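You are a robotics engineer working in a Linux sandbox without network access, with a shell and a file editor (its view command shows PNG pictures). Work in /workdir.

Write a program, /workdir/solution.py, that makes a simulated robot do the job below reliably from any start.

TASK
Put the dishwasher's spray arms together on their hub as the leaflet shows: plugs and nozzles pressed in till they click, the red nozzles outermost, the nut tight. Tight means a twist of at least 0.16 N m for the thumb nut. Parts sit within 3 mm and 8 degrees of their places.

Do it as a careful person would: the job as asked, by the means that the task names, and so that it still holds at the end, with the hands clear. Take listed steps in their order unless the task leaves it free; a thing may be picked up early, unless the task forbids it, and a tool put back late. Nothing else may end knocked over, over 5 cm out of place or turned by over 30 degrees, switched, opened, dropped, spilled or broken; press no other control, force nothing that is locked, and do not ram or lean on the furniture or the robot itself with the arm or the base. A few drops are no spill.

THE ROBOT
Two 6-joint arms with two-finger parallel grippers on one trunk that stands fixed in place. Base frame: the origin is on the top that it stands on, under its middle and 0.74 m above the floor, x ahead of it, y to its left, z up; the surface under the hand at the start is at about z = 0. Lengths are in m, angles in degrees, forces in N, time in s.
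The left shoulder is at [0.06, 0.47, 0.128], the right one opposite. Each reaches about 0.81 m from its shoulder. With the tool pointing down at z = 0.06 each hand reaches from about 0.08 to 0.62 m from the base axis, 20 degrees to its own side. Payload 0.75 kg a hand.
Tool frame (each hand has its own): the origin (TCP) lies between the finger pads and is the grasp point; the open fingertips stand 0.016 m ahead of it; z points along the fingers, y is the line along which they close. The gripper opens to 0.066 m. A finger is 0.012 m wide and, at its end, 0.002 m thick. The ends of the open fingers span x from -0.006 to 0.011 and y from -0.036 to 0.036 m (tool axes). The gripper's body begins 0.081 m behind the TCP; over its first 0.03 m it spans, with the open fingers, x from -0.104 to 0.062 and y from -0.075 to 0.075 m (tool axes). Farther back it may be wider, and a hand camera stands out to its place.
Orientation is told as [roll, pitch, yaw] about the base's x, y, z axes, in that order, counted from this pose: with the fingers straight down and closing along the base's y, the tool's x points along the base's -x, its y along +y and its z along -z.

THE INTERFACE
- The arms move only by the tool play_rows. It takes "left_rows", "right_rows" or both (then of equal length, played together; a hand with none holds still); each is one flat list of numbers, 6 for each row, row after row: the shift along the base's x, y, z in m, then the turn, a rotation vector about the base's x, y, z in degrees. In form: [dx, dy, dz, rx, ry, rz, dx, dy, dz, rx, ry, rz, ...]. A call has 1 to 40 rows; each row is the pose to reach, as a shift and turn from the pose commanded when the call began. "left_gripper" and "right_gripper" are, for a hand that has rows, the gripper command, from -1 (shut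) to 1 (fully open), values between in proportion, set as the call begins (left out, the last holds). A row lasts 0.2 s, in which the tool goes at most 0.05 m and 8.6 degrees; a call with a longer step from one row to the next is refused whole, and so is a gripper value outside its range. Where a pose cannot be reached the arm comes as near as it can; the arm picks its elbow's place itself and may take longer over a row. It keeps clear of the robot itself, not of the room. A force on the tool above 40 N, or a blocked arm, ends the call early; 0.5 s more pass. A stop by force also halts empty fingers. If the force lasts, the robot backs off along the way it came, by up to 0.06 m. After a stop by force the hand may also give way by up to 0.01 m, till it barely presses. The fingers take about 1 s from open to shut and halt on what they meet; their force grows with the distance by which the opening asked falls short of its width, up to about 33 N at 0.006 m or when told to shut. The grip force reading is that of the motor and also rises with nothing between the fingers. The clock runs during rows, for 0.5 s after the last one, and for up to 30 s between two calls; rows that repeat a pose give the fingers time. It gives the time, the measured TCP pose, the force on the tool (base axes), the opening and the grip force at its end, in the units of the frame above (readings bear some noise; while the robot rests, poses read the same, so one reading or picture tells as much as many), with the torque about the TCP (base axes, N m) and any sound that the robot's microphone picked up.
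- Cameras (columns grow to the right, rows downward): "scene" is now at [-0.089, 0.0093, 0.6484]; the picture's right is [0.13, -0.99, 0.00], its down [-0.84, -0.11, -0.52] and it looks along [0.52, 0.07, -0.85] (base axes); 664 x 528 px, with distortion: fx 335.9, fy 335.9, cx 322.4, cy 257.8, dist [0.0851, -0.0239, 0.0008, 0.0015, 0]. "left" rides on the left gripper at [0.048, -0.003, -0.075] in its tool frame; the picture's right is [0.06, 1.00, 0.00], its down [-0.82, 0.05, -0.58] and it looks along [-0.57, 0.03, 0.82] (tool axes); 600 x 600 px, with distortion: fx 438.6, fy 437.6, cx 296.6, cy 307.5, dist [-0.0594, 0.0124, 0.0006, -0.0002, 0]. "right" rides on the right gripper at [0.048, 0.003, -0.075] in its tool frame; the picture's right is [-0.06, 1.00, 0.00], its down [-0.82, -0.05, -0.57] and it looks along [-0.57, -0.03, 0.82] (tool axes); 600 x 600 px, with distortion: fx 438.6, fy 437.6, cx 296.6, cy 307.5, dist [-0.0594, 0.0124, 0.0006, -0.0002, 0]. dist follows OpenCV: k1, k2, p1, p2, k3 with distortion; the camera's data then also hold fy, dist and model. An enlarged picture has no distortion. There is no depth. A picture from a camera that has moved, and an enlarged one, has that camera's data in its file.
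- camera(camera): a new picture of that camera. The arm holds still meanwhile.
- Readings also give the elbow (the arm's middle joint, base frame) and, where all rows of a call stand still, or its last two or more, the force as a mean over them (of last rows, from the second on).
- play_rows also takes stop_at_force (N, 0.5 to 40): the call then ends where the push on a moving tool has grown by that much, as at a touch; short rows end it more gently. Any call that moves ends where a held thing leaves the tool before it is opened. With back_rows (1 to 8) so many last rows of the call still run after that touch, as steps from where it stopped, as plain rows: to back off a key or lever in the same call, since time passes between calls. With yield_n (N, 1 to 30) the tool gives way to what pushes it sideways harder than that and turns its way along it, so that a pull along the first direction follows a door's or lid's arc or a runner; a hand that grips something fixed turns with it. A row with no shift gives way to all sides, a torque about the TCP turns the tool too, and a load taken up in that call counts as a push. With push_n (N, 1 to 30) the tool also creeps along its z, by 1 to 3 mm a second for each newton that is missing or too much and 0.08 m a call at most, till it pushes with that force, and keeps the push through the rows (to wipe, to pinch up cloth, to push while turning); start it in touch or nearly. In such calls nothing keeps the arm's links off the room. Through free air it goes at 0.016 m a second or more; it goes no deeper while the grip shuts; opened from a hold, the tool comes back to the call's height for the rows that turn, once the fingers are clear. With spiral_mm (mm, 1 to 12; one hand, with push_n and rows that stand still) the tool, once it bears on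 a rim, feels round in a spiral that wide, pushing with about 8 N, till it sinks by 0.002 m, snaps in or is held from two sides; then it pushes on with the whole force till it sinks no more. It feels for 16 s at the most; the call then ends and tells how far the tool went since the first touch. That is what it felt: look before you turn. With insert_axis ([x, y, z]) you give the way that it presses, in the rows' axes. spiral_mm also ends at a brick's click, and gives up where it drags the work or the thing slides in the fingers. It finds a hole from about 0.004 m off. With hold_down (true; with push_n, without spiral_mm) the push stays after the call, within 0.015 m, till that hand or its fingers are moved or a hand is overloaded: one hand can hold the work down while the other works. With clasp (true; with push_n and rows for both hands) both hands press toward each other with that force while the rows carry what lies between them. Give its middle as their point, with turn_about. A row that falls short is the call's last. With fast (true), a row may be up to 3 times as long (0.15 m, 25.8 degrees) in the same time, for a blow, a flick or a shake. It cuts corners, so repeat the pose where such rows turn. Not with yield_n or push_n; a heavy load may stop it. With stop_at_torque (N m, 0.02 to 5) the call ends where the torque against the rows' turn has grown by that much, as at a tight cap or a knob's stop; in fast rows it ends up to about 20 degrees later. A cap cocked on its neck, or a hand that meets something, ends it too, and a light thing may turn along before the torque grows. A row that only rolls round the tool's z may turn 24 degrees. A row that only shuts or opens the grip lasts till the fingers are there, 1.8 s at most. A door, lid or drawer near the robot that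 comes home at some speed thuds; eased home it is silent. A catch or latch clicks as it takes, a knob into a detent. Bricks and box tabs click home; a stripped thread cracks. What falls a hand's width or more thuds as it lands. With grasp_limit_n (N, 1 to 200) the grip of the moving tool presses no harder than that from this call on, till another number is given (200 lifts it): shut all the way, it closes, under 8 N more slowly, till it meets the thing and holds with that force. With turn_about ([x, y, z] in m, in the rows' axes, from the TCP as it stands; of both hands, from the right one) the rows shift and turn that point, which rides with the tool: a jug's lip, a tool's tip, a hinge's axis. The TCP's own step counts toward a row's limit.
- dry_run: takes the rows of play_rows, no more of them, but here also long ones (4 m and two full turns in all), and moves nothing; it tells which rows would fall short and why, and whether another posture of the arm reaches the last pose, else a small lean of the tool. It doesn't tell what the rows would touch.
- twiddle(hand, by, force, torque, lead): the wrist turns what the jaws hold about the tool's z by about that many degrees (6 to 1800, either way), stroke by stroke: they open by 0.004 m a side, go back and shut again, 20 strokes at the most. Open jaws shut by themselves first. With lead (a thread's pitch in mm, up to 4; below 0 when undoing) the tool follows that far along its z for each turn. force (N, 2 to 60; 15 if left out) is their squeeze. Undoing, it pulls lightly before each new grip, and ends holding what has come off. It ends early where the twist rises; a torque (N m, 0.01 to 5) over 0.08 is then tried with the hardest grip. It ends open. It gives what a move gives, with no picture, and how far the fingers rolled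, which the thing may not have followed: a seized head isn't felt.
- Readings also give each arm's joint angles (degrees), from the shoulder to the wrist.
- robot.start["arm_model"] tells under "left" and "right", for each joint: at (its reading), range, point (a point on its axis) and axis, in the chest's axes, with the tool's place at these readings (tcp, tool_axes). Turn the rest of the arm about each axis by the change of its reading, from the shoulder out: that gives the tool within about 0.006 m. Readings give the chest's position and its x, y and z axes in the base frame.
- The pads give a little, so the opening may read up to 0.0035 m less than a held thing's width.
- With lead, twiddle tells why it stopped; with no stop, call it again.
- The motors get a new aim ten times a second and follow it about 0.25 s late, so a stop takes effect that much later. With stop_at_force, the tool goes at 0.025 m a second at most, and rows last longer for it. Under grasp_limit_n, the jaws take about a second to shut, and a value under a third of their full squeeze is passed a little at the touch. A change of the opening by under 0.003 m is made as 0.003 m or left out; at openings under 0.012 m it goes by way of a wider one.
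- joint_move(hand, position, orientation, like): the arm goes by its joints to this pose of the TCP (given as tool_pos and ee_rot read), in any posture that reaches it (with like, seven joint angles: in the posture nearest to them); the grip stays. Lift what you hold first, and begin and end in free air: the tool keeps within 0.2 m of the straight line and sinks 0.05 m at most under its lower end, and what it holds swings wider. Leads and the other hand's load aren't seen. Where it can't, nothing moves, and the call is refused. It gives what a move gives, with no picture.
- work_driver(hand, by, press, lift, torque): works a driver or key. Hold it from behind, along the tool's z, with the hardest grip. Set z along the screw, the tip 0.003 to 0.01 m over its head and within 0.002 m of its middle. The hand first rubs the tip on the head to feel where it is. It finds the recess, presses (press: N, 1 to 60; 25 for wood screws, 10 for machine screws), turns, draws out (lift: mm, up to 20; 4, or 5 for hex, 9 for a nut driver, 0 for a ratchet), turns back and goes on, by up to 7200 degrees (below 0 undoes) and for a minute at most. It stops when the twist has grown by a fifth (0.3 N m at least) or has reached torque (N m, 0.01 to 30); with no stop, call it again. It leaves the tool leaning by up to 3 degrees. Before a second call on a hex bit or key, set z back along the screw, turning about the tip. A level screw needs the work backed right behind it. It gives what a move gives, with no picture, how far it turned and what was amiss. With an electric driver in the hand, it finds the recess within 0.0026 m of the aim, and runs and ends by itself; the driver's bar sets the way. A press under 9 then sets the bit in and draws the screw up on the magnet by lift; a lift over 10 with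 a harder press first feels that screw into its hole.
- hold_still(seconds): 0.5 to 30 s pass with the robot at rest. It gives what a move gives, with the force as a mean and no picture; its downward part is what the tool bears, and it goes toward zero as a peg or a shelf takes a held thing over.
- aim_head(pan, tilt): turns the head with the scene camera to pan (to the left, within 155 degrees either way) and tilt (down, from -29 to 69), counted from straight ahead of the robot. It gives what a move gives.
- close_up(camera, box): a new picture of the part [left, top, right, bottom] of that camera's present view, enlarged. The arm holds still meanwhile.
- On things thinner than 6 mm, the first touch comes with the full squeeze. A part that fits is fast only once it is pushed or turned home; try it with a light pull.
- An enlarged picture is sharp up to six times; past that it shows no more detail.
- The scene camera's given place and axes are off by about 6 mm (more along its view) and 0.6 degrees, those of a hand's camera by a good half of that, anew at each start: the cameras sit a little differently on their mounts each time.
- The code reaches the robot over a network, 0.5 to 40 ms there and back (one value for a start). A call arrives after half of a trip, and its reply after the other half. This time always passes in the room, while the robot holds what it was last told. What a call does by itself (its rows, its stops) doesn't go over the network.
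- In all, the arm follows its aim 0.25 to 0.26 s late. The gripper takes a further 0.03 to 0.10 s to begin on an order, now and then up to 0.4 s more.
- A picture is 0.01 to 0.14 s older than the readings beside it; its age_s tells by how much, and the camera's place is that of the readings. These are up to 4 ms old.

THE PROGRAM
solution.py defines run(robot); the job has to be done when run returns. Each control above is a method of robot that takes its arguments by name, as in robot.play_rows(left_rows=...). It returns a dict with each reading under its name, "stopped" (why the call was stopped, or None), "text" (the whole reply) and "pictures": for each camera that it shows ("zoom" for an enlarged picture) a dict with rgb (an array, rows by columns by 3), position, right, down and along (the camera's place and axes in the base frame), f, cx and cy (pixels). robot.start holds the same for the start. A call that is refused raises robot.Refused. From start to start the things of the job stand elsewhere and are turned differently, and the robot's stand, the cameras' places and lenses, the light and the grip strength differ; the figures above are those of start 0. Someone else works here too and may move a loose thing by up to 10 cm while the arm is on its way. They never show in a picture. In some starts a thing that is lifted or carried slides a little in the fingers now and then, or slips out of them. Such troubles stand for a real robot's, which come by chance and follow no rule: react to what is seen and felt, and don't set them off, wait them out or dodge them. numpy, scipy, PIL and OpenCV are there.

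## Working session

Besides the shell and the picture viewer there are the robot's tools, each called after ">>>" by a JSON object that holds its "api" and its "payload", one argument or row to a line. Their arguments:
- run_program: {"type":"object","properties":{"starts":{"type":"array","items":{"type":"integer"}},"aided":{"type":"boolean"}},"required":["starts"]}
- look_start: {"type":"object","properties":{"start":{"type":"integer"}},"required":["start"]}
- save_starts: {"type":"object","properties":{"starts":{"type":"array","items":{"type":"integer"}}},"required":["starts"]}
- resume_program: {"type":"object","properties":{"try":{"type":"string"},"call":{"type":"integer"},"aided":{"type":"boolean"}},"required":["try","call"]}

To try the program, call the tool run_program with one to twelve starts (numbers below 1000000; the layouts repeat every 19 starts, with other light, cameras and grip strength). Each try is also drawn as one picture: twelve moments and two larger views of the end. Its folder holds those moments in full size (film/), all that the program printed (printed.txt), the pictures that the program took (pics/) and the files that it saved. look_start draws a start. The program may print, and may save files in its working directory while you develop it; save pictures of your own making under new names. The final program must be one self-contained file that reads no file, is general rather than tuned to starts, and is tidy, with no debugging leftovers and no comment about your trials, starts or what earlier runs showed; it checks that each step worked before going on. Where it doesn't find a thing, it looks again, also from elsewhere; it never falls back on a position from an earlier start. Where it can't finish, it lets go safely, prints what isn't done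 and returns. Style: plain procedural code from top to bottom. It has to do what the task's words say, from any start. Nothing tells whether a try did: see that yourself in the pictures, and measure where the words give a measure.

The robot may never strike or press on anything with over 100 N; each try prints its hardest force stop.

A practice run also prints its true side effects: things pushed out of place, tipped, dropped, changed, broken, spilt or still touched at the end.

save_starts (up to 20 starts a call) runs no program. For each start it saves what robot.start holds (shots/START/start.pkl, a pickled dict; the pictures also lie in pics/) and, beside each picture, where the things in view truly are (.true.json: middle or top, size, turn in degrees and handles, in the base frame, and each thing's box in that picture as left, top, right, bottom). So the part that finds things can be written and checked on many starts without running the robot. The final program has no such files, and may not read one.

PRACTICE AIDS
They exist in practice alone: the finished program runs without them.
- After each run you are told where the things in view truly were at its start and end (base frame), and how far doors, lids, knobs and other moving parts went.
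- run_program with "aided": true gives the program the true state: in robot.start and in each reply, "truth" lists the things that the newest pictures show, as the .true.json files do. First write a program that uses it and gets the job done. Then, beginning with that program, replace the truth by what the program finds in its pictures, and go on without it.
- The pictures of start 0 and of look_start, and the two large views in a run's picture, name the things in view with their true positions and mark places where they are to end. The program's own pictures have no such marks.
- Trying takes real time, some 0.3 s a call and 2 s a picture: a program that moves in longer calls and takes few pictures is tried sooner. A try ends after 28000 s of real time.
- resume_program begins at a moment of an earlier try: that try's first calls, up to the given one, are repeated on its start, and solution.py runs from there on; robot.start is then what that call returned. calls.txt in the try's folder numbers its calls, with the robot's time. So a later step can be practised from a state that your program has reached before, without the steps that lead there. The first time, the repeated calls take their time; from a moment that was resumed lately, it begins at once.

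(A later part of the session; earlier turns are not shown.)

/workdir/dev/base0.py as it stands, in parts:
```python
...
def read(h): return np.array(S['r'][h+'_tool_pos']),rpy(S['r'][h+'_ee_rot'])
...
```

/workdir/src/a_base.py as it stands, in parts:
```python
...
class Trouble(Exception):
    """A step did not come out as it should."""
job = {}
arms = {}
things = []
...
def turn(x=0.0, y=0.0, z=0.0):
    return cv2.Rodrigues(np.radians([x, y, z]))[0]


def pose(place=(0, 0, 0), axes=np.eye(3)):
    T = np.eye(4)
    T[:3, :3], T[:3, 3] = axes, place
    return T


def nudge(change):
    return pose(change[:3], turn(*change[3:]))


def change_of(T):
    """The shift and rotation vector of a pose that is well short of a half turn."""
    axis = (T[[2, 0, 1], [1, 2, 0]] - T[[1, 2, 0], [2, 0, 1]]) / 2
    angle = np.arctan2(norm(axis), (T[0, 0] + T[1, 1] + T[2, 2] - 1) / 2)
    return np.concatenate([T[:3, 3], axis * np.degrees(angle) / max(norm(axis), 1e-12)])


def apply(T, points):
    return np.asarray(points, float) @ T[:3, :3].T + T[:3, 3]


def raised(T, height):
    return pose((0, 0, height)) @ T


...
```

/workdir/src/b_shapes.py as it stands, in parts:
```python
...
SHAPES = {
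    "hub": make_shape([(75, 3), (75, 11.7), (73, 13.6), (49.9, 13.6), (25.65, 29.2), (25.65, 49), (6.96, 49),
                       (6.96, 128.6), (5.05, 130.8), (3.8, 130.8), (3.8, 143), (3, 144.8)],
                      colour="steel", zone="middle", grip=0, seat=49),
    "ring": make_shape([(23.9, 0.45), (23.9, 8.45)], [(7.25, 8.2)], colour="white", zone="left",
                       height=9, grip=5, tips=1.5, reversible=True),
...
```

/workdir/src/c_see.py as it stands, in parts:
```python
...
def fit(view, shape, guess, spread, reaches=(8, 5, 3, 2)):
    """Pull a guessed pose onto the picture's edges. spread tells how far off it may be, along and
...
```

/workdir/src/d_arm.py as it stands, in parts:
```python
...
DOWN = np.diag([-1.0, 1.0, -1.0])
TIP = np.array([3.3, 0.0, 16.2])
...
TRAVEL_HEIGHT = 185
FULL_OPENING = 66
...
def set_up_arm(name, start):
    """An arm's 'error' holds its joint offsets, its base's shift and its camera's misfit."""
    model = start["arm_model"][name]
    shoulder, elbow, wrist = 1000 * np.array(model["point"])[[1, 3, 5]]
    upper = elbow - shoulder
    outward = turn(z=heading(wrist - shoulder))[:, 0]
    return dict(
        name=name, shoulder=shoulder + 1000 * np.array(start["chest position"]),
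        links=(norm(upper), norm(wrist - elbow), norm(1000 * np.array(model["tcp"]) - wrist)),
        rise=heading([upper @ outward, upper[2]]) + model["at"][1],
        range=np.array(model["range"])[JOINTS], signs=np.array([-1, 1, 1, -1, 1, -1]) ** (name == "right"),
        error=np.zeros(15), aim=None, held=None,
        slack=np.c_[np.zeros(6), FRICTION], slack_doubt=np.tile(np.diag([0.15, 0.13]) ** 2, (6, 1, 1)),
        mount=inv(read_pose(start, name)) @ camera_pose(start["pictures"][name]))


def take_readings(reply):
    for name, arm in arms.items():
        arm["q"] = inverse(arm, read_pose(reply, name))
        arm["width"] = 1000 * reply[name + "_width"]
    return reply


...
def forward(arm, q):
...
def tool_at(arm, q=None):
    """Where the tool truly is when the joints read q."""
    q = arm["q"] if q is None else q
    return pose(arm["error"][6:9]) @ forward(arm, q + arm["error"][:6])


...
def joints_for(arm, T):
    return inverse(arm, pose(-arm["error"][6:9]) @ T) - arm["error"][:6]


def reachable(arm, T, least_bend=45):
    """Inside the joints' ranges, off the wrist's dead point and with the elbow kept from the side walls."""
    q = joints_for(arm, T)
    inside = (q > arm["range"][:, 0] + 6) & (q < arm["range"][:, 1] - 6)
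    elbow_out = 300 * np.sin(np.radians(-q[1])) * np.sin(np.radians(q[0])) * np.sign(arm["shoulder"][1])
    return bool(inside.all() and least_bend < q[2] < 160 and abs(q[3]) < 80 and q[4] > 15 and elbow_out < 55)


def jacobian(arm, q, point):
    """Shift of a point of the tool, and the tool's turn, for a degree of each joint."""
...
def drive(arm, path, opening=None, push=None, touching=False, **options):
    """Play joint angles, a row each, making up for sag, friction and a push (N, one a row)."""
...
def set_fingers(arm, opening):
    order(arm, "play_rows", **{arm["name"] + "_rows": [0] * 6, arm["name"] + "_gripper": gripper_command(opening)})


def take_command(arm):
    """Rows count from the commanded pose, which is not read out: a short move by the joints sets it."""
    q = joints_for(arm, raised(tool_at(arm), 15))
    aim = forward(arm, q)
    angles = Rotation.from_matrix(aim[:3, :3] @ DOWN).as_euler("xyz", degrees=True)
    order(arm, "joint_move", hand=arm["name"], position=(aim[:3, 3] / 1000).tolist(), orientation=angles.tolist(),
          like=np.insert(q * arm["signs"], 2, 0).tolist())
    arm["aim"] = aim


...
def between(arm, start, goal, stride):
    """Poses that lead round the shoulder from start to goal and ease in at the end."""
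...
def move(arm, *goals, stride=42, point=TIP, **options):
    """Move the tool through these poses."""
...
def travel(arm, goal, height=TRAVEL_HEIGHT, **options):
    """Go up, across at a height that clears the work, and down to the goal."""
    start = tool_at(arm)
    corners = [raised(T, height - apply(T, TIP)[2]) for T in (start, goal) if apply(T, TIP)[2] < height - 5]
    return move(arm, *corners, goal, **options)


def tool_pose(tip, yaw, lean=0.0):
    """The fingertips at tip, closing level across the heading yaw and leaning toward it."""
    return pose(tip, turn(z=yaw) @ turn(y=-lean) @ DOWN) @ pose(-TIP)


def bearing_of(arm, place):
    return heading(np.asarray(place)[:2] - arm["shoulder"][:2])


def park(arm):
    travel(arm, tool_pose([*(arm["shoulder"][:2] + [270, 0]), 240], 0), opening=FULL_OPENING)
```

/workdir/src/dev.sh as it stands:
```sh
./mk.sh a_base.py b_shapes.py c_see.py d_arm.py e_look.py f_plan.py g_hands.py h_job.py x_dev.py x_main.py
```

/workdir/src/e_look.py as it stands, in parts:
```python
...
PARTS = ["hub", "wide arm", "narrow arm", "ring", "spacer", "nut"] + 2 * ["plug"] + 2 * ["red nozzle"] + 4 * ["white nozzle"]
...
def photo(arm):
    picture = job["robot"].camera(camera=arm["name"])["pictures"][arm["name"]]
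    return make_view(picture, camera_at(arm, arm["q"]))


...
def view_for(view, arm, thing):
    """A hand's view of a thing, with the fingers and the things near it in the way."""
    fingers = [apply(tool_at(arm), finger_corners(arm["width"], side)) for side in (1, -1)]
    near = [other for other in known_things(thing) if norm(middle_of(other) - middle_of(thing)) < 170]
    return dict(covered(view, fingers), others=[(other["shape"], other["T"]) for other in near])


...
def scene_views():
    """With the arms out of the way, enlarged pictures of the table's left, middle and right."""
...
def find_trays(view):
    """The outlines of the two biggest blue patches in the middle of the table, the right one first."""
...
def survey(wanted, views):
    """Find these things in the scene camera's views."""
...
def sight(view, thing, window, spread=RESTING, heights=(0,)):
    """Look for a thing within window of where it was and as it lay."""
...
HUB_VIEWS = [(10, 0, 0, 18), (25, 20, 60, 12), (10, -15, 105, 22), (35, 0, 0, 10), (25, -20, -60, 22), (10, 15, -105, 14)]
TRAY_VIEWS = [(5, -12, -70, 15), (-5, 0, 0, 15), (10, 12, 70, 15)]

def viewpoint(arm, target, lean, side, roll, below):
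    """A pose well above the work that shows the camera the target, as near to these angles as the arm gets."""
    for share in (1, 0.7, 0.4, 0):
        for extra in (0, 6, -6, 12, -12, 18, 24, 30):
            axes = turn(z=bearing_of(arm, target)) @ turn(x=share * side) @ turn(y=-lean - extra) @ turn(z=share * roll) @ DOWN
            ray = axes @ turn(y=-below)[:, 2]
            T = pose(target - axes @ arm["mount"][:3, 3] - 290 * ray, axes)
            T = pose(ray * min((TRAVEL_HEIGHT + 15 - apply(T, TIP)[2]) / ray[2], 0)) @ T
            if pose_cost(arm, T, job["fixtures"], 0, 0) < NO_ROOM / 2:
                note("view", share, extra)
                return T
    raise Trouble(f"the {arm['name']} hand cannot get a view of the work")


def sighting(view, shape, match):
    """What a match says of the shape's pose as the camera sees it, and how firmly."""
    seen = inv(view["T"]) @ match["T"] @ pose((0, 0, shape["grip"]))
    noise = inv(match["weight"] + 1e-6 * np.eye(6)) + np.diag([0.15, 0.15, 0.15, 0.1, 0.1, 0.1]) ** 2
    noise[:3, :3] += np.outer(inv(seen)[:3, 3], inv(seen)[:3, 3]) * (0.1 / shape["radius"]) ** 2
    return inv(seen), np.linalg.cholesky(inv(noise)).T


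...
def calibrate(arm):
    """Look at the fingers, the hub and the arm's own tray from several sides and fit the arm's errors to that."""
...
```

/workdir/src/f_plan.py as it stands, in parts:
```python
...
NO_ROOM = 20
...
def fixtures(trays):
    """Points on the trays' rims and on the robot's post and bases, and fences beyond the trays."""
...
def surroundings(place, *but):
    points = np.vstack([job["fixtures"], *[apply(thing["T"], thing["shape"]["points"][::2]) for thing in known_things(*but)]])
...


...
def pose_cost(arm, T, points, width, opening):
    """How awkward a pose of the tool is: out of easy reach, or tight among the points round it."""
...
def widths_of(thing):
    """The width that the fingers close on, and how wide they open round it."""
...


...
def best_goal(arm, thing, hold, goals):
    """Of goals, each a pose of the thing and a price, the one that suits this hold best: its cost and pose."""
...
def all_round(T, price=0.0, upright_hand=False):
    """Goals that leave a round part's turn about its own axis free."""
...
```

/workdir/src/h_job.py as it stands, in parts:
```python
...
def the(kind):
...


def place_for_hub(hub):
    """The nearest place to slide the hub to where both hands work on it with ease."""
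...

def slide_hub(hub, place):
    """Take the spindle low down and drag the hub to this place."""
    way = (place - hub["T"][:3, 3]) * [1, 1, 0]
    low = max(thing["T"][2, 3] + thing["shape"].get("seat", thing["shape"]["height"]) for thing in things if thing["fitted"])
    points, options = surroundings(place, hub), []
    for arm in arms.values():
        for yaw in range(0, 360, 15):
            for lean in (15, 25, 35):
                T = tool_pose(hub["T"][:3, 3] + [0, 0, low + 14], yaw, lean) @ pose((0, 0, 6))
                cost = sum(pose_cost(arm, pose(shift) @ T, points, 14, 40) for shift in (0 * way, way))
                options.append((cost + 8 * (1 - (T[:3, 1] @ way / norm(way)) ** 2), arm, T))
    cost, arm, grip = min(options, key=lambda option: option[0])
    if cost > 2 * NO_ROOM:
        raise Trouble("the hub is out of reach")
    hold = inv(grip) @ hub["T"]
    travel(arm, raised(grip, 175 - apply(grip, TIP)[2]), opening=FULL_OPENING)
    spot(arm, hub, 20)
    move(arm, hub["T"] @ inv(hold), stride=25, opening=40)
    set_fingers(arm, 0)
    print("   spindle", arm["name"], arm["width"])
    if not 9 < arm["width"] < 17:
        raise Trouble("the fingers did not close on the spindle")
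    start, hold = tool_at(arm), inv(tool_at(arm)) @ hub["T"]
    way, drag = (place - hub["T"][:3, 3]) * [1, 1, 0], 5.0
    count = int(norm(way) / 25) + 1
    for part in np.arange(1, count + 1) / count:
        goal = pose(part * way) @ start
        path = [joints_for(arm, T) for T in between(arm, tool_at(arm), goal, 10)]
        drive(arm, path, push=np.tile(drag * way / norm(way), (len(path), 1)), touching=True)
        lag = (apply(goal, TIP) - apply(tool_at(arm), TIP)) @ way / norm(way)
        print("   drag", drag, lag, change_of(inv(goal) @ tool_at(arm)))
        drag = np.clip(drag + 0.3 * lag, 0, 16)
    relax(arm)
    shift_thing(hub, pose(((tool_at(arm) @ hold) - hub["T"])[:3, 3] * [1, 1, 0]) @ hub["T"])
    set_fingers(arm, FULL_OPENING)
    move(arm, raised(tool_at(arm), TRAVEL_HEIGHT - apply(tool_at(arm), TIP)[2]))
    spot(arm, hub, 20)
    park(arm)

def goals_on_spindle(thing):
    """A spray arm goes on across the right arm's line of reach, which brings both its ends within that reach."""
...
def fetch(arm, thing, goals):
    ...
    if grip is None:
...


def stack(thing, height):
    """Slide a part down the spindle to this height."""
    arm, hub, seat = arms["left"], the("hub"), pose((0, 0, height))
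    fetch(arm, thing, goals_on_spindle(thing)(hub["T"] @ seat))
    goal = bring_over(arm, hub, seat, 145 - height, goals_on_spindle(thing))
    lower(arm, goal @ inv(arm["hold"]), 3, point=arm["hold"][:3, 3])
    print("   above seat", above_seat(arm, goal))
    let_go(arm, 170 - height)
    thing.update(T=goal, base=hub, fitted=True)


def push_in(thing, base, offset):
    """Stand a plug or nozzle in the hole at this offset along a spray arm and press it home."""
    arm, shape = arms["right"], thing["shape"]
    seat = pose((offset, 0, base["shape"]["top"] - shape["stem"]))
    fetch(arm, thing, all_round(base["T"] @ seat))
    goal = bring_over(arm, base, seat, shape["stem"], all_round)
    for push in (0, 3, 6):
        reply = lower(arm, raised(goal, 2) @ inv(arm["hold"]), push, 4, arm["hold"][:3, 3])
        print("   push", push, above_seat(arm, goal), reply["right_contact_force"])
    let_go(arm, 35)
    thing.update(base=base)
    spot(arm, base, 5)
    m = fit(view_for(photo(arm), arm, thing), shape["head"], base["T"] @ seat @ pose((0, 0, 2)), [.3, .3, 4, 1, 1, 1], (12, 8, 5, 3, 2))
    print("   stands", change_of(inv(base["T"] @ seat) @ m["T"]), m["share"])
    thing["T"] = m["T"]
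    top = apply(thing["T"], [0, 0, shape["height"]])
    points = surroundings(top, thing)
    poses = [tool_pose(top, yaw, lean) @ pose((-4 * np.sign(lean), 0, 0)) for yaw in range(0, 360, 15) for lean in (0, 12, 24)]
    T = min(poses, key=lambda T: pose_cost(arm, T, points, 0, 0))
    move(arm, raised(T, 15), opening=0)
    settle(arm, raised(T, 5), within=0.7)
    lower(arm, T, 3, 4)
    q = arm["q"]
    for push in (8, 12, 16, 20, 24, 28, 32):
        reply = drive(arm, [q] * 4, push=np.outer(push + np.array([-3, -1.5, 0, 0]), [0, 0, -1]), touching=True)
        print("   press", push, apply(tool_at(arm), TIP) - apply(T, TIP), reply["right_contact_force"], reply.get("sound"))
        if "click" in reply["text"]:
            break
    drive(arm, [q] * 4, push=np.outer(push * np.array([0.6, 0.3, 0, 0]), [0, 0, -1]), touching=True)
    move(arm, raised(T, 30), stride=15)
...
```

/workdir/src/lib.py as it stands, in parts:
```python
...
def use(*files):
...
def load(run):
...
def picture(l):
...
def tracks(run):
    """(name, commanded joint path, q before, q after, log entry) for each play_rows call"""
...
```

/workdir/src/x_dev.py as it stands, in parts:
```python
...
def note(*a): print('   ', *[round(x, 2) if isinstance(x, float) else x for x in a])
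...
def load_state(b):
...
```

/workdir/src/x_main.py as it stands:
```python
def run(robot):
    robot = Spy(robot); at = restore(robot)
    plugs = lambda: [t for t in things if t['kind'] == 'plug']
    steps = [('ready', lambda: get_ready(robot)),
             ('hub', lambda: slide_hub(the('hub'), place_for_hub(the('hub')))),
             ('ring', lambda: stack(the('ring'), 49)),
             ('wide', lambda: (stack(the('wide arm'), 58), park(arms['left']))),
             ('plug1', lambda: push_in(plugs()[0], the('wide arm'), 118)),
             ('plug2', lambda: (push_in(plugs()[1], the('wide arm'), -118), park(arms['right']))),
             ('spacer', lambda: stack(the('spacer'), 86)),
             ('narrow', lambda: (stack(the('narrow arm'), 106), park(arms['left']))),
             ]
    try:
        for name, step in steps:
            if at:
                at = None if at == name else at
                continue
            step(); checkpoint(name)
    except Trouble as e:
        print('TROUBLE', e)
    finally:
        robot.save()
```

```bash
cd /workdir/src; python3 - <<'E'
s=open('d_arm.py').read()
s=s.replace('''signs=np.array([-1, 1, 1, -1, 1, -1]) ** (name == "right"),
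        error=''','error=').replace('like=np.insert(q * arm["signs"], 2, 0).tolist())','like=arm["angles"])')
s=s.replace('''        arm["width"] = 1000 * reply[name + "_width"]
''','''        arm["width"], arm["angles"] = 1000 * reply[name + "_width"], list(reply[name + "_joint angles"])
''')
s=s.replace('''    q = joints_for(arm, raised(tool_at(arm), 15))
    aim = forward(arm, q)
''','''    aim = forward(arm, joints_for(arm, raised(tool_at(arm), 15)))
''')
s=s.replace('''travel(arm, tool_pose([*(arm["shoulder"][:2] + [270, 0]), 240], 0), opening=FULL_OPENING)''','''travel(arm, tool_pose([*(arm["shoulder"][:2] + [270, 0]), 240], 0), opening=None if arm["held"] else FULL_OPENING)''')
open('d_arm.py','w').write(s)
E
cat > g_hands.py <<'E'


# ---------------------------------------------------------------- picking and placing

CLOSE_BY = [5, 5, 1, 0.5, 0.5, 3]
SLIDES = [(x, 0, z, 0, angle, 0) for angle in (0, 12, -12) for z in (0, 4, -4) for x in (0, 4, -4)]


def shift_thing(thing, T):
    """Note a thing's new pose; what is fitted to it goes along."""
    change = T @ inv(thing["T"])
    thing["T"] = T
    for other in things:
        if other["base"] is thing:
            shift_thing(other, change @ other["T"])


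def check_grip(arm):
    thing = arm["held"]
    if abs(arm["width"] - arm["closed_on"]) > 4:
        arm["held"], thing["T"] = None, None
        raise Trouble(f"the {thing['kind']} slipped out of the fingers")


def look(arm):
    """A picture from a hand. What the hand holds may have slid, so it is measured in that picture."""
    view, thing = photo(arm), arm["held"]
    if thing:
        check_grip(arm)
        tool, best = tool_at(arm), dict(share=0.0)
        thing["T"] = tool @ arm["hold"]
        own_view = view_for(view, arm, thing)
        for slide in SLIDES:
            match = fit(own_view, thing["shape"], tool @ nudge(slide) @ arm["hold"], [2] * 6, (12, 8, 5, 3, 2))
            best = max(best, match, key=lambda match: match["share"])
            if best["share"] > 0.7:
                break
        if best["share"] < 0.5:
            raise Trouble(f"the {thing['kind']} cannot be made out between the fingers")
        note("hold", change_of(inv(tool) @ best["T"] @ inv(arm["hold"])), best["share"], best["count"], slide)
        thing["T"], arm["hold"] = best["T"], inv(tool) @ best["T"]
    return view


def spot(arm, thing, window):
    """Find a resting thing in a hand's picture near where it was."""
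    view = view_for(look(arm), arm, thing)
    match = sight(view, thing, window, CLOSE_BY)
    note("spot", thing["kind"], (match.get("T", thing["T"]) - thing["T"])[:3, 3], change_of(match.get("T", thing["T"]) @ inv(thing["T"]))[3:], match["share"], match.get("count"))
    if match["share"] < 0.55 or match["count"] < 40:
        raise Trouble(f"the {thing['kind']} is not where it was")
    shift_thing(thing, match["T"])


def dipped(arm, q, depth, point):
    """The joints with the shoulder alone turned, so far that this point of the tool sinks by depth."""
    return q - np.eye(6)[1] * depth / jacobian(arm, q, point)[2, 1]


def miss_of(arm, goal, point, gap=0):
    """How far to the side and above its goal a point of the tool gets by sinking through the gap."""
    above = (apply(tool_at(arm), point) - apply(goal, point))[2]
    q = dipped(arm, arm["q"], above * (gap > 0), point)
    return norm((apply(tool_at(arm, q), point) - apply(goal, point))[:2]), above - gap


def settle(arm, goal, within, point=TIP, gap=0):
    """Move until the readings put this point of the tool at its goal, or in line with it a gap above."""
    hover = tool_at(arm, dipped(arm, joints_for(arm, goal), -gap, point))
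    for attempt in range(10):
        move(arm, hover, stride=10, point=point)
        aside, above = miss_of(arm, goal, point, gap)
        if aside < within + 0.04 * attempt and abs(above) < 1 + 0.25 * gap + 0.1 * attempt:
            break
    note("settle", attempt, aside, above)


def backed_off(T, distance):
    """A grip's pose drawn back as steeply as the space between its fingers allows."""
    up = np.array([0, 0, 1]) - T[2, 1] * T[:3, 1]
    return pose(distance * up / norm(up)) @ T


def relax(arm):
    """Stop pushing, without moving."""
    drive(arm, [arm["q"]] * 2, touching=True)


def take(arm, thing, grip):
    """Pick a thing up with this grip, looking at it twice on the way down."""
    hold = inv(grip) @ thing["T"]
    width, opening = widths_of(thing)
    travel(arm, backed_off(grip, 60), opening=min(opening + 25, FULL_OPENING))
    spot(arm, thing, 25)
    move(arm, backed_off(thing["T"] @ inv(hold), 24), stride=25)
    spot(arm, thing, 8)
    grip = thing["T"] @ inv(hold)
    move(arm, backed_off(grip, 16), opening=opening)
    settle(arm, grip, 1)
    set_fingers(arm, 0)
    note("width", arm["width"], width, apply(inv(grip) @ tool_at(arm), TIP) - TIP)
    if not -4.5 < arm["width"] - width < 2:
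        set_fingers(arm, opening)
        raise Trouble(f"the fingers did not close on the {thing['kind']}")
    hold = inv(tool_at(arm)) @ thing["T"]
    hold[1, 3] -= apply(hold, [0, 0, thing["shape"]["grip"]])[1]
    arm.update(held=thing, hold=hold, closed_on=arm["width"])
    goal = raised(tool_at(arm), 30)
    move(arm, goal, stride=10)
    note("lifted", apply(tool_at(arm), TIP) - apply(goal, TIP), arm["slack"][:, 0])


def let_go(arm, rise):
    thing = arm["held"]
    thing["T"], arm["held"] = tool_at(arm) @ arm["hold"], None
    relax(arm)
    set_fingers(arm, widths_of(thing)[1])
    move(arm, backed_off(tool_at(arm), rise), stride=20)


def bear_down(arm, path, push):
    """Follow a path of joint angles and bear down at its end with this force."""
    forces = [0] * len(path) + [push / 3, 2 * push / 3, push, push]
    return drive(arm, path + [path[-1]] * 4, push=np.outer(forces, [0, 0, -1]), touching=True)


def dip(arm, depth, push, point):
    """Sink by the shoulder alone, so that friction keeps the other joints where they were lined up."""
    depths = np.linspace(0, depth, int(depth / 2.5) + 2)[1:]
    return bear_down(arm, [dipped(arm, arm["q"], depth, point) for depth in depths], push)


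def lower(arm, goal, push, stride=10):
    return bear_down(arm, [joints_for(arm, T) for T in between(arm, tool_at(arm), goal, stride)], push)


def bring_over(arm, base, seat, entry, goals_for):
    """Carry the held part over its seat on base and line its foot up with the entry, that far above the seat."""
    thing = arm["held"]
    cost, goal = best_goal(arm, thing, arm["hold"], goals_for(base["T"] @ seat))
    if cost >= NO_ROOM:
        raise Trouble(f"no way to bring the {thing['kind']} to its place")
    seat = inv(base["T"]) @ goal
    travel(arm, raised(goal, entry + 28) @ inv(arm["hold"]))
    spot(arm, base, 15)
    move(arm, raised(base["T"] @ seat, entry + 12) @ inv(arm["hold"]), stride=12)
    spot(arm, base, 5)
    for _ in range(4):
        settle(arm, raised(base["T"] @ seat, entry) @ inv(arm["hold"]), 0.5, arm["hold"][:3, 3], 4)
        spot(arm, base, 3)
        aside, above = miss_of(arm, raised(base["T"] @ seat, entry) @ inv(arm["hold"]), arm["hold"][:3, 3], 4)
        note("lined up", aside, above, "q", arm["q"])
        if aside < 0.8:
            break
    return base["T"] @ seat


def above_seat(arm, goal):
    return (inv(goal) @ tool_at(arm) @ arm["hold"])[:3, 3]
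E
python3 - <<'E'
s=open('/workdir/src/h_job.py').read()
s=s.replace('def slide_hub(hub, place):','def slide_hub(arm, hub, place):')
a=s.index('    points, options = surroundings(place, hub), []'); b=s.index('    if cost > 2 * NO_ROOM:')
s=s[:a]+'''    points, options = surroundings(place, hub), []
    for yaw in range(0, 360, 15):
        for lean in (15, 25, 35):
            T = tool_pose(hub["T"][:3, 3] + [0, 0, low + 14], yaw, lean) @ pose((0, 0, 6))
            cost = sum(pose_cost(arm, pose(shift) @ T, points, 14, 40) for shift in (0 * way, way))
            options.append((cost + 8 * (1 - (T[:3, 1] @ way / norm(way)) ** 2), T))
    cost, grip = min(options, key=lambda option: option[0])
'''+s[b:]
s=s.replace('print("   spindle", arm["name"], arm["width"])','note("spindle", arm["name"], arm["width"])').replace('print("   drag", drag, lag,','note("drag", drag, lag,')
s=s.replace('''    spot(arm, hub, 20)
    park(arm)
''','''    spot(arm, hub, 20)
''')
a=s.index('def stack(thing, height):')
s=s[:a]+'''def stack(thing, height):
    """Slide a part down the spindle to this height."""
    arm, hub, seat = arms["left"], the("hub"), pose((0, 0, height))
    fetch(arm, thing, goals_on_spindle(thing)(hub["T"] @ seat))
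    goal = bring_over(arm, hub, seat, 145 - height, goals_on_spindle(thing))
    dip(arm, 12, 0, arm["hold"][:3, 3])
    note("dipped", above_seat(arm, goal))
    reply = lower(arm, goal @ inv(arm["hold"]), 3)
    note("above seat", above_seat(arm, goal), reply["left_contact_force"])
    let_go(arm, 170 - height)
    thing.update(T=goal, base=hub, fitted=True)
    spot(arm, hub, 5)
    m = fit(view_for(photo(arm), arm, thing), thing["shape"], thing["T"], [1, 1, 4, 2, 2, 3], (12, 8, 5, 3, 2))
    note("sits", change_of(inv(thing["T"]) @ m["T"]), m["share"], m["count"])


def push_in(thing, base, offset):
    """Stand a plug or nozzle in the hole at this offset along a spray arm and press it home."""
    arm, shape = arms["right"], thing["shape"]
    seat = pose((offset, 0, base["shape"]["top"] - shape["stem"]))
    fetch(arm, thing, all_round(base["T"] @ seat))
    goal = bring_over(arm, base, seat, shape["stem"], all_round)
    reply = dip(arm, 9, 0, arm["hold"][:3, 3])
    note("dip", above_seat(arm, goal), reply["right_contact_force"])
    for push in (1, 3, 6):
        reply = dip(arm, 3, push, arm["hold"][:3, 3])
        note("push", push, above_seat(arm, goal), reply["right_contact_force"])
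        photo(arm)
    let_go(arm, 35)
    thing.update(base=base)
    spot(arm, base, 5)
    m = fit(view_for(photo(arm), arm, thing), shape["head"], base["T"] @ seat @ pose((0, 0, 2)), [.3, .3, 4, 1, 1, 1], (12, 8, 5, 3, 2))
    note("stands", change_of(inv(base["T"] @ seat) @ m["T"]), m["share"])
    thing["T"] = m["T"]
    top = apply(thing["T"], [0, 0, shape["height"]])
    points = surroundings(top, thing)
    poses = [tool_pose(top, yaw, lean) @ pose((-4 * np.sign(lean), 0, 0)) for yaw in range(0, 360, 15) for lean in (0, 12, 24)]
    T = min(poses, key=lambda T: pose_cost(arm, T, points, 0, 0))
    move(arm, raised(T, 15), opening=0)
    settle(arm, T, 0.7, gap=4)
    dip(arm, 5, 3, TIP)
    q = arm["q"]
    for push in (8, 12, 16, 20, 24, 28, 32):
        reply = drive(arm, [q] * 4, push=np.outer(push + np.array([-3, -1.5, 0, 0]), [0, 0, -1]), touching=True)
        note("press", push, apply(tool_at(arm), TIP) - apply(T, TIP), reply["right_contact_force"], reply.get("sound"))
        job["robot"].camera(camera="scene")
        if "click" in reply["text"]:
            break
    drive(arm, [q] * 4, push=np.outer(push * np.array([0.6, 0.3, 0, 0]), [0, 0, -1]), touching=True)
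    move(arm, raised(T, 30), stride=15, opening=40)
    thing.update(T=base["T"] @ seat, fitted=True)
    spot(arm, base, 5)
    m = fit(view_for(photo(arm), arm, thing), shape["head"], base["T"] @ seat, [.3, .3, 4, 1, 1, 1], (12, 8, 5, 3, 2))
    note("sits", change_of(inv(base["T"] @ seat) @ m["T"]), m["share"])


def get_ready(robot):
    job["robot"] = robot
    arms.update({name: set_up_arm(name, robot.start) for name in ("left", "right")})
    things[:] = [dict(kind=kind, shape=SHAPES[kind], T=None, base=None, fitted=kind == "hub") for kind in PARTS]
    take_readings(robot.start)
    for arm in arms.values():
        take_command(arm)
    robot.aim_head(pan=0, tilt=56)
    whole, views = scene_views()
    survey(things, views)
    job["fixtures"] = fixtures(find_trays(whole))
    hub = the("hub")
    for number, arm in enumerate(sorted(arms.values(), key=lambda arm: norm(arm["shoulder"] - hub["T"][:3, 3]))):
        for attempt in range(3):
            ok = calibrate(arm)
            note("calibrated", arm["name"], ok, arm["error"], job.get("misfits"))
            if ok:
                break
            survey(things, scene_views()[1])
        place = place_for_hub(hub)
        if number == 0 and norm((place - hub["T"][:3, 3])[:2]) > 5:
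            slide_hub(arm, hub, place)
        park(arm)
'''
open('/workdir/src/h_job.py','w').write(s)
s=open('/workdir/src/x_main.py').read()
s=s.replace("""             ('hub', lambda: slide_hub(the('hub'), place_for_hub(the('hub')))),\n""","")
open('/workdir/src/x_main.py','w').write(s)
E
sh dev.sh
```

```text
(no output)
```

>>> {"api": "run_program", "payload": {
  "starts": [0,8],
  "aided": true
}}

```text
start 0: the program ran to its end; ended at 26 s after 15 calls; force stops 0; side effects: none; picture: runs/016_start0/film.png
truly, at the start (base frame, m): spray arm hub middle [0.319, 0.113, 0.073], turned -174.0 degrees; bearing ring middle [0.259, 0.286, 0.01], turned -92.0 degrees; wide wash arm middle [0.335, 0.447, 0.019], turned -2.0 degrees; spacer bush middle [0.398, 0.28, 0.015], turned 166.0 degrees; narrow rinse arm middle [0.332, 0.362, 0.016], turned -2.0 degrees; flush plug middle [0.438, -0.138, 0.017], turned -84.0 degrees; flush plug middle [0.446, -0.218, 0.017], turned -84.0 degrees; white nozzle middle [0.254, -0.157, 0.018], turned -84.0 degrees; white nozzle middle [0.262, -0.237, 0.018], turned -84.0 degrees; white nozzle middle [0.36, -0.307, 0.018], turned -84.0 degrees; white nozzle middle [0.344, -0.148, 0.018], turned -84.0 degrees; red nozzle middle [0.261, -0.369, 0.014], turned -179.0 degrees; red nozzle middle [0.352, -0.228, 0.018], turned -84.0 degrees; thumb nut middle [0.455, -0.297, 0.015], turned -84.0 degrees; nozzle tray middle [0.362, -0.231, 0.007], turned -84.0 degrees; spray arm tray middle [0.332, 0.372, 0.006], turned -92.0 degrees
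truly, at the end (base frame, m): spray arm hub middle [0.319, 0.113, 0.073], turned -174.0 degrees; bearing ring middle [0.259, 0.286, 0.01], turned -92.0 degrees; wide wash arm middle [0.335, 0.447, 0.019], turned -2.0 degrees; spacer bush middle [0.398, 0.28, 0.015], turned 166.0 degrees; narrow rinse arm middle [0.332, 0.362, 0.016], turned -2.0 degrees; flush plug middle [0.438, -0.138, 0.017], turned -84.0 degrees; flush plug middle [0.446, -0.218, 0.017], turned -84.0 degrees; white nozzle middle [0.254, -0.157, 0.018], turned -84.0 degrees; white nozzle middle [0.262, -0.237, 0.018], turned -84.0 degrees; white nozzle middle [0.36, -0.307, 0.018], turned -84.0 degrees; white nozzle middle [0.344, -0.148, 0.018], turned -84.0 degrees; red nozzle middle [0.261, -0.369, 0.014], turned -179.0 degrees; red nozzle middle [0.352, -0.228, 0.018], turned -84.0 degrees; thumb nut middle [0.455, -0.297, 0.015], turned -84.0 degrees; blue t-shirt middle [0.478, -0.507, 0.049], its own corners (two of the hem, then the upper outer ends) [[0.596, -0.51, 0.007], [0.453, -0.521, 0.006], [0.593, -0.442, 0.006], [0.551, -0.571, 0.006]], the middle of its top edge [0.341, -0.484, 0.009], 12% lying open; laundry basket middle [0.475, -0.504, 0.04], turned -90.0 degrees
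    view 1 0
    view 1 -6
    view 1 0
TROUBLE the left hand cannot get a view of the work
calls 15 sim 25.8 real 27

start 8: the program ran to its end; ended at 81 s after 45 calls; force stops 0; side effects: none; picture: runs/016_start8/film.png
truly, at the start (base frame, m): spray arm hub middle [0.389, -0.119, 0.073], turned -83.0 degrees; bearing ring middle [0.262, 0.138, 0.01], turned -82.0 degrees; wide wash arm middle [0.308, 0.309, 0.019], turned 8.0 degrees; spacer bush middle [0.447, 0.143, 0.015], turned 73.0 degrees; narrow rinse arm middle [0.32, 0.225, 0.016], turned 8.0 degrees; flush plug middle [0.43, -0.301, 0.017], turned -91.0 degrees; flush plug middle [0.428, -0.381, 0.017], turned -91.0 degrees; white nozzle middle [0.245, -0.297, 0.018], turned -91.0 degrees; white nozzle middle [0.243, -0.377, 0.018], turned -91.0 degrees; white nozzle middle [0.331, -0.459, 0.018], turned -91.0 degrees; white nozzle middle [0.335, -0.299, 0.018], turned -91.0 degrees; red nozzle middle [0.256, -0.485, 0.014], turned -132.0 degrees; red nozzle middle [0.333, -0.379, 0.018], turned -91.0 degrees; thumb nut middle [0.426, -0.461, 0.015], turned -91.0 degrees; nozzle tray middle [0.343, -0.384, 0.007], turned -91.0 degrees; spray arm tray middle [0.318, 0.235, 0.006], turned -82.0 degrees
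truly, at the end (base frame, m): spray arm hub middle [0.249, -0.018, 0.073], turned -81.0 degrees; bearing ring middle [0.262, 0.138, 0.01], turned -82.0 degrees; wide wash arm middle [0.308, 0.309, 0.019], turned 8.0 degrees; spacer bush middle [0.447, 0.143, 0.015], turned 73.0 degrees; narrow rinse arm middle [0.32, 0.225, 0.016], turned 8.0 degrees; flush plug middle [0.43, -0.301, 0.017], turned -91.0 degrees; flush plug middle [0.428, -0.381, 0.017], turned -91.0 degrees; white nozzle middle [0.245, -0.297, 0.018], turned -91.0 degrees; white nozzle middle [0.243, -0.377, 0.018], turned -91.0 degrees; white nozzle middle [0.331, -0.459, 0.018], turned -91.0 degrees; white nozzle middle [0.335, -0.299, 0.018], turned -91.0 degrees; red nozzle middle [0.256, -0.485, 0.014], turned -132.0 degrees; red nozzle middle [0.333, -0.379, 0.018], turned -91.0 degrees; thumb nut middle [0.426, -0.461, 0.015], turned -91.0 degrees; nozzle tray middle [0.343, -0.384, 0.007], turned -91.0 degrees; blue t-shirt middle [0.478, -0.656, 0.049], its own corners (two of the hem, then the upper outer ends) [[0.596, -0.66, 0.007], [0.453, -0.671, 0.006], [0.594, -0.592, 0.006], [0.552, -0.72, 0.006]], the middle of its top edge [0.341, -0.634, 0.009], 12% lying open
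    view 1 0
    view 1 0
    view 1 0
    view 1 -12
    view 1 0
    view 1 0
    view 1 -6
    view 1 0
    view 1 0
    calibrated right True [-0.13 -0.04  0.19  1.2   0.3  -3.62 -1.5  -1.77 -0.21 -0.43 -1.63 -3.48  0.2  -0.19  0.21] [1.53 1.03 1.34 1.51 1.33 1.35 1.58 1.58 1.76 2.58 1.3  1.37 1.77 2.73 1.18 2.25 0.81 1.05 0.85 2.66 0.91 1.35 1.23 1.83 0.89 0.52 3.45 1.32 1.53 0.83 1.84 0.91 0.95 1.32 1.54 1.3 ]
    spot hub [ 0.53 -0.08  0.06] [-0.06 -0.16 -0.  ] 0.84 321
    spindle right 13.5
    drag 5.0 5.09 [ 1.07 -5.82  0.93 -1.51  0.31  2.79]
    drag 6.53 -23.65 [ 5.93 21.97  2.96 -3.93  1.34  1.75]
    drag 0.0 -0.59 [ 3.39  0.23  3.05 -0.04  0.62  0.57]
    drag 0.0 22.07 [  0.6  -21.98   3.92   1.25   1.04   1.93]
    drag 6.62 5.19 [-0.84 -5.91  4.91 -2.33  1.46  3.91]
    drag 8.18 -35.27 [13.19 32.51  1.78 -4.83  2.22  1.83]
    spot hub [ 8.29  0.19 -0.5 ] [-0.07  0.01 -0.  ] 0.92 383
    view 1 0
    view 1 30
  [45] STOP stopped in row 10 (left hand): the arm was blocked (upper arm on something outside); the commanded pose is now the measured one
TROUBLE the left arm was stopped: stopped in row 10 (left hand): the arm was blocked (upper arm on something outside); the commanded pose is now the measured one
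calls 45 sim 81.0 real 81
```

```bash
cd /workdir; cat > /tmp/t.py <<'E'
import sys; sys.path.insert(0,'/workdir/src')
from lib import *
use('a_base.py','b_shapes.py','c_see.py','d_arm.py','e_look.py','f_plan.py','g_hands.py','h_job.py','x_dev.py')
for n,Q,q0,q1,l,A in tracks('016_start8'):
    if n=='left' and l['n']>42: print(l['n'],Q,'got',q1)
st,L=load('016_start8'); load_state([l for l in L if l['state']][-1]['state']); print(L[-1]['reply']['left_elbow'])
arm=arms['left']
for target in ([249,-18,20],[319,113,20],[400,110,20]):
  target=np.array(target,float); print(target)
  for lean,side,roll,below in HUB_VIEWS:
    out=[]
    for extra in (-12,0,12,24):
            axes = turn(z=bearing_of(arm, target)) @ turn(x=side) @ turn(y=-lean - extra) @ turn(z=roll) @ DOWN
            ray = axes @ turn(y=-below)[:, 2]
            T = pose(target - axes @ arm["mount"][:3, 3] - 290 * ray, axes)
            T = pose(ray * min((TRAVEL_HEIGHT + 15 - apply(T, TIP)[2]) / ray[2], 0)) @ T
            out.append(f"{joints_for(arm,T).round(0).astype(int)} {pose_cost(arm, T, job['fixtures'], 0, 0):.0f}")
    print('  ',*out)
E
python3 /tmp/t.py
```

```text
43 [[  0.14 -16.55 101.17  -0.18  94.41   0.22]
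 [  2.82 -15.44 100.34  -0.22  93.28  -0.08]
 [  7.65 -13.66  99.19  -0.19  91.94  -0.14]
 [ 12.48 -11.86  97.97  -0.16  90.65  -0.19]
 [ 17.31 -10.05  96.7   -0.12  89.42  -0.25]
 [ 22.14  -8.24  95.36  -0.09  88.24  -0.3 ]
 [ 26.98  -6.42  93.96  -0.05  87.12  -0.36]
 [ 31.82  -4.59  92.49  -0.02  86.05  -0.41]
 [ 36.65  -2.74  90.96   0.02  85.04  -0.46]
 [ 41.49  -0.89  89.35   0.05  84.09  -0.51]
 [ 46.33   0.98  87.68   0.09  83.2   -0.56]
 [ 51.18   2.86  85.92   0.13  82.37  -0.61]
 [ 56.02   4.76  84.09   0.16  81.6   -0.66]
 [ 60.86   6.69  82.17   0.2   80.89  -0.71]
 [ 65.71   8.63  80.16   0.24  80.25  -0.76]
 [ 68.13   9.61  79.13   0.26  79.96  -0.78]
 [ 68.86   9.91  78.81   0.26  79.88  -0.79]
 [ 68.86   9.91  78.81   0.26  79.88  -0.79]
 [ 68.86   9.91  78.81   0.26  79.88  -0.79]
 [ 68.68   9.39  79.25   0.11  80.07  -0.54]] got [68.71 10.17 79.77  0.22 79.97 -0.71]
45 [[ 68.68   9.39  79.25   0.11  80.07  -0.54]
 [ 71.56   6.25  83.49  -2.16  77.9    5.02]
 [ 77.08   1.25  90.57  -6.85  74.67  16.46]
 [ 82.89  -3.48  97.11 -11.79  72.18  28.4 ]
 [ 89.01  -7.97 103.2  -16.93  70.47  40.79]
 [ 95.49 -12.26 108.92 -22.21  69.61  53.52]
 [102.39 -16.36 114.31 -27.5   70.02  66.5 ]
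 [109.78 -20.26 119.39 -32.67  71.04  79.6 ]
 [117.73 -23.96 124.19 -37.55  73.08  92.69]
 [126.34 -27.41 128.71 -41.95  76.19 105.68]
 [135.71 -30.56 132.94 -45.69  80.39 118.52]
 [145.94 -33.33 136.87 -48.58  85.65 131.21]
 [157.08 -35.59 140.47 -50.41  91.91 143.85]
 [163.   -36.49 142.13 -50.86  95.35 150.2 ]
 [164.82 -36.72 142.62 -50.92  96.42 152.11]
 [164.82 -36.72 142.62 -50.92  96.42 152.11]
 [164.82 -36.72 142.62 -50.92  96.42 152.11]
 [164.65 -36.21 142.18 -50.79  96.24 151.89]] got [119.65 -22.83 125.65 -38.11  73.4   96.19]
[0.09, 0.5231, 0.4279]
[249. -18.  20.]
   [ 68  30  48   0 104   0] 1 [68 10 81  0 80 -1] 0 [ 68  -9 105   0  62  -1] 0 [ 68 -30 127   1  49  -1] inf
   [ 89  17  73 -23  85  79] 25 [ 94   0  98 -30  68  88] 26 [103 -16 120 -41  60 104] inf [131 -33 138 -54  72 129] inf
   [ 64  51  12  17 119 108] inf [ 64  23  61  16  87 102] 2 [63  6 89 18 65 98] 3 [ 64  -9 111  21  46  94] 4
   [68  0 96  0 62 -1] 0 [ 68 -18 118   1  45  -1] inf [ 67 -42 140   2  35  -3] inf [-107  -65  154    7  150 -172] inf
   [ 39  16  74  24  88 -88] 2 [  30    0   98   32   75 -101] 3 [   9  -13  117   43   76 -124] 4 [ -35   -8  118   44  100 -158] 29
   [  78   51   12  -17  121 -104] inf [ 79  23  61 -16  89 -97] 2 [ 80   6  90 -20  67 -91] 16 [ 82  -9 111 -26  49 -85] 4
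[319. 113.  20.]
   [54 10 78  0 94 -1] 0 [ 53  -6 100   0  76  -1] 0 [ 53 -24 119   0  63  -1] inf [ 52 -48 137   1  58  -2] inf
   [ 78   2  93 -24  81  85] 1 [ 86 -13 113 -31  71  95] inf [102 -29 129 -42  70 112] inf [144 -38 141 -49  95 145] inf
   [ 49  23  61  15 100 102] 2 [48  5 86 16 80 98] 2 [ 47  -9 107  19  63  95] 3 [ 47 -24 125  22  48  93] inf
   [ 53 -16 112   0  61  -1] inf [ 53 -34 130   1  49  -2] inf [ 50 -63 147   4  49  -5] inf [-124  -42  147    2  134 -178] inf
   [ 18   3  92  24  86 -95] 2 [   5  -11  110   32   80 -110] 3 [ -22  -19  122   41   87 -135] 28 [ -64   -3  112   37  109 -168] inf
   [ 64  24  59 -15 102 -97] 2 [ 66   6  86 -17  82 -93] 2 [ 69  -9 107 -21  65 -87] 3 [ 72 -25 125 -28  53 -80] inf
[400. 110.  20.]
   [ 46  22  60   0 100   0] 0 [46  4 88  0 78 -1] 0 [ 46 -14 110   0  62  -1] 0 [ 45 -36 131   1  51  -2] inf
   [ 68  11  81 -23  83  81] 1 [ 73  -5 103 -30  69  90] 3 [ 85 -21 123 -41  62 106] inf [118 -36 140 -53  80 134] inf
   [ 42  40  31  16 112 106] inf [ 41  16  71  16  84 100] 2 [41  1 96 18 63 97] 3 [ 41 -14 116  22  46  94] 4
   [ 46  -5 102   0  61  -1] 0 [ 46 -23 123   1  46  -1] inf [ 45 -49 143   2  39  -3] inf [-131  -57  152    4  143 -176] inf
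   [ 15  11  81  24  87 -90] 2 [   4   -4  103   32   77 -104] 3 [ -18  -16  119   42   80 -127] 28 [ -62   -7  116   41  103 -162] 29
   [  56   42   27  -16  115 -102] inf [ 58  16  71 -16  86 -95] 2 [ 59   0  96 -20  66 -90] 3 [ 61 -15 116 -27  50 -83] inf
```

View /workdir/runs/016_start8/film.png

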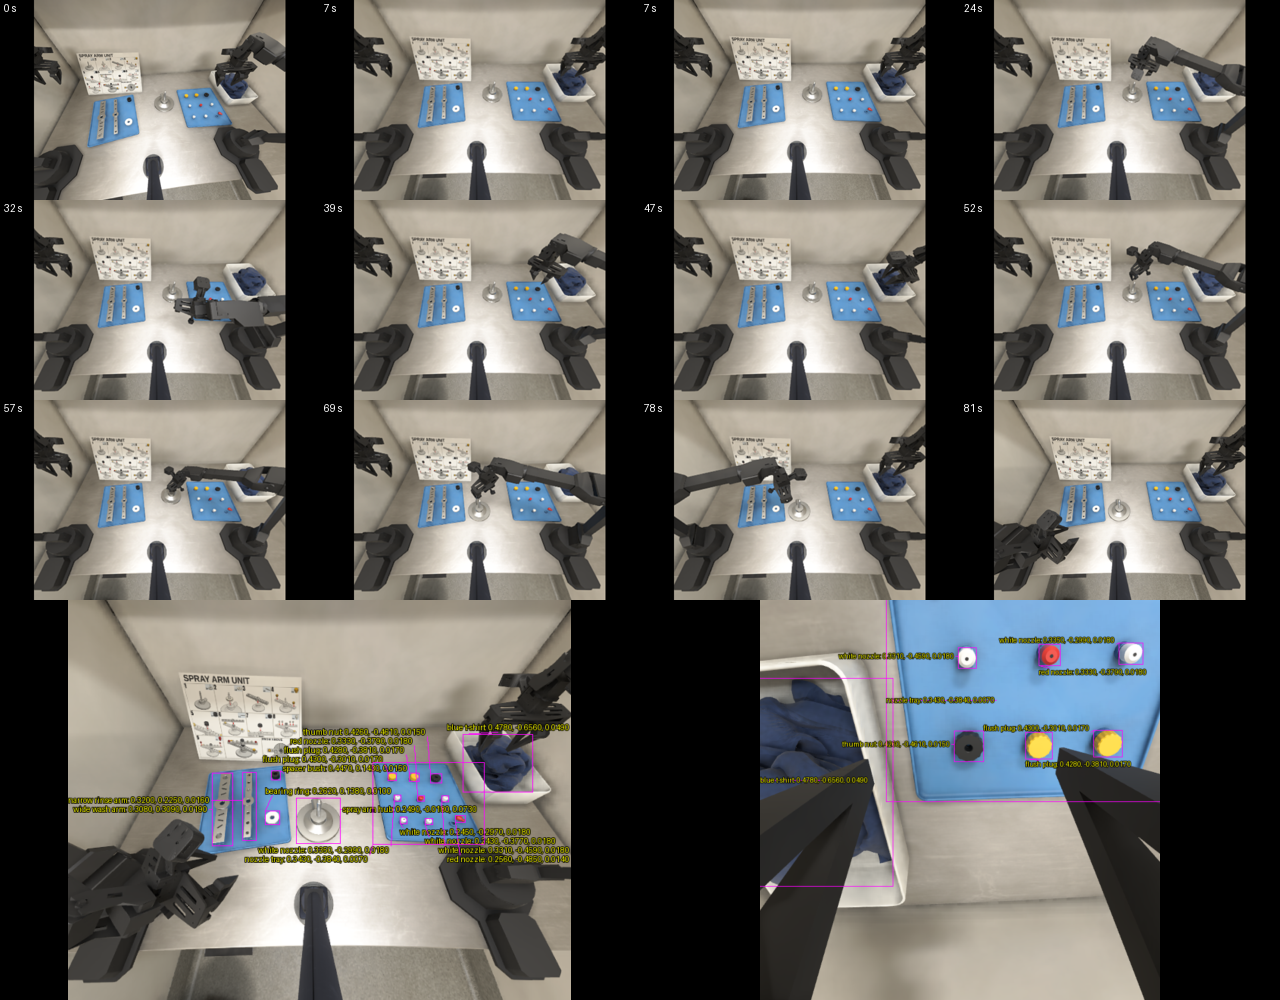

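```bash
cd /workdir/src; python3 - <<'E'
s=open('e_look.py').read()
a=s.index('def viewpoint'); b=s.index('def sighting')
s=s[:a]+'''def viewpoint(arm, target, lean, side, roll, below):
    """A pose well above the work that shows the camera the target, as near to these angles as the arm gets."""
    changes = [(share, extra) for share in (1, 0.7, 0.4, 0) for extra in range(-30, 25, 6)]
    for share, extra in sorted(changes, key=lambda change: abs(change[1]) - 50 * change[0]):
        axes = turn(z=bearing_of(arm, target)) @ turn(x=share * side) @ turn(y=-lean - extra) @ turn(z=share * roll) @ DOWN
        ray = axes @ turn(y=-below)[:, 2]
        T = pose(target - axes @ arm["mount"][:3, 3] - 290 * ray, axes)
        T = pose(ray * min((TRAVEL_HEIGHT + 15 - apply(T, TIP)[2]) / ray[2], 0)) @ T
        if pose_cost(arm, T, job["fixtures"], 0, 0) < NO_ROOM / 2:
            return T
    raise Trouble(f"the {arm['name']} hand cannot get a view of the work")


'''+s[b:]
open('e_look.py','w').write(s)
s=open('d_arm.py').read()
s=s.replace('''    return bool(inside.all() and least_bend < q[2] < 160 and abs(q[3]) < 80 and q[4] > 15 and elbow_out < 55)''','''    return bool(inside.all() and abs(q[0]) < 105 and least_bend < q[2] < 160 and abs(q[3]) < 80 and q[4] > 15
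                and elbow_out < 55)''')
open('d_arm.py','w').write(s)
s=open('h_job.py').read()
a=s.index('    start, hold = tool_at(arm), inv(tool_at(arm)) @ hub["T"]'); b=s.index('    relax(arm)')
s=s[:a]+'''    goal, hold, drag = tool_at(arm), inv(tool_at(arm)) @ hub["T"], np.zeros(3)
    for _ in range(8):
        way = (place - (tool_at(arm) @ hold)[:3, 3]) * [1, 1, 0]
        note("drag", way, change_of(inv(goal) @ tool_at(arm)))
        if norm(way) < 8:
            break
        step = way * min(0.8, 60 / norm(way))
        path = [joints_for(arm, T) for T in between(arm, goal, pose(step) @ goal, 6)]
        drags = np.linspace(drag, 3 * way / norm(way), len(path))
        drive(arm, path, push=drags, touching=True)
        goal, drag = pose(step) @ goal, drags[-1]
'''+s[b:]
open('h_job.py','w').write(s)
E
sh dev.sh; cat > /tmp/t.py <<'E'
import sys; sys.path.insert(0,'/workdir/src')
from lib import *
use('a_base.py','b_shapes.py','c_see.py','d_arm.py','e_look.py','f_plan.py','g_hands.py','h_job.py','x_dev.py')
st,L=load('016_start8'); load_state([l for l in L if l['state']][-1]['state'])
for name,sg in (('left',1),('right',-1)):
 arm=arms[name]
 for target,V in (([249,-18*sg,20],HUB_VIEWS),([280,119*sg,20],HUB_VIEWS),([400,0,20],HUB_VIEWS),([330,380*sg,30],TRAY_VIEWS),([330,220*sg,30],TRAY_VIEWS)):
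  print(name,target,*[joints_for(arm,viewpoint(arm,np.array(target,float),*a)).round().astype(int) for a in V])
E
python3 /tmp/t.py
```

```text
left [249, -18, 20] [68 10 81  0 80 -1] [ 86  -3 100 -22  63  63] [ 64  23  61  16  87 102] [ 68  -9 107   0  53  -1] [  30    0   98   32   75 -101] [ 79  23  61 -16  89 -97]
left [280, 119, 20] [ 57 -11 105   0  76  -1] [ 88 -10 108 -27  76  92] [51  0 93 16 79 98] [57 -5 97  0 77 -1] [   4  -14  113   32   82 -114] [ 71   1  92 -17  81 -91]
left [400, 0, 20] [54 22 63  0 86  0] [ 76  10  85 -28  69  84] [ 49  26  57  16  82 102] [ 53  -7 107   1  45  -1] [ 20   9  87  31  75 -95] [ 64  26  57 -17  83 -97]
left [330, 380, 30] [ -6 -17 110  13  88 -95] [ 18 -13 102   0  96  -1] [ 39 -10 102 -10  94  91]
left [330, 220, 30] [ 24  -3  95  13  87 -89] [42  3 85  0 97 -1] [ 63 -10 104 -15  81  91]
right [249, 18, 20] [-68  10  79  -1  80   4] [-44   2  96 -31  68  91] [-74  25  58  14  88 105] [-68  -8 106  -1  53   4] [-99 -10 108  25  68 -72] [-58  22  62 -18  88 -93]
right [280, -119, 20] [-57 -11 104  -1  76   4] [-24 -16 115 -32  72 101] [-65   2  91  15  79 101] [-57 -12 106  -1  69   4] [-102   -9  106   26   83 -101] [-44   0  92 -18  81 -88]
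right [400, 0, 20] [-54  23  61  -1  86   4] [-33  12  83 -29  69  87] [-59  28  53  15  83 106] [-54  -6 107  -1  44   4] [-83  17  74  25  82 -84] [-44  26  58 -18  82 -94]
right [330, -380, 30] [-40 -10 103  10  93 -88] [-18 -12 101  -1  95   4] [  9 -24 116 -16  84 101]
right [330, -220, 30] [-61  -3  95  12  87 -85] [-42   4  84  -1  97   4] [-22  -9 102 -16  81  95]
```

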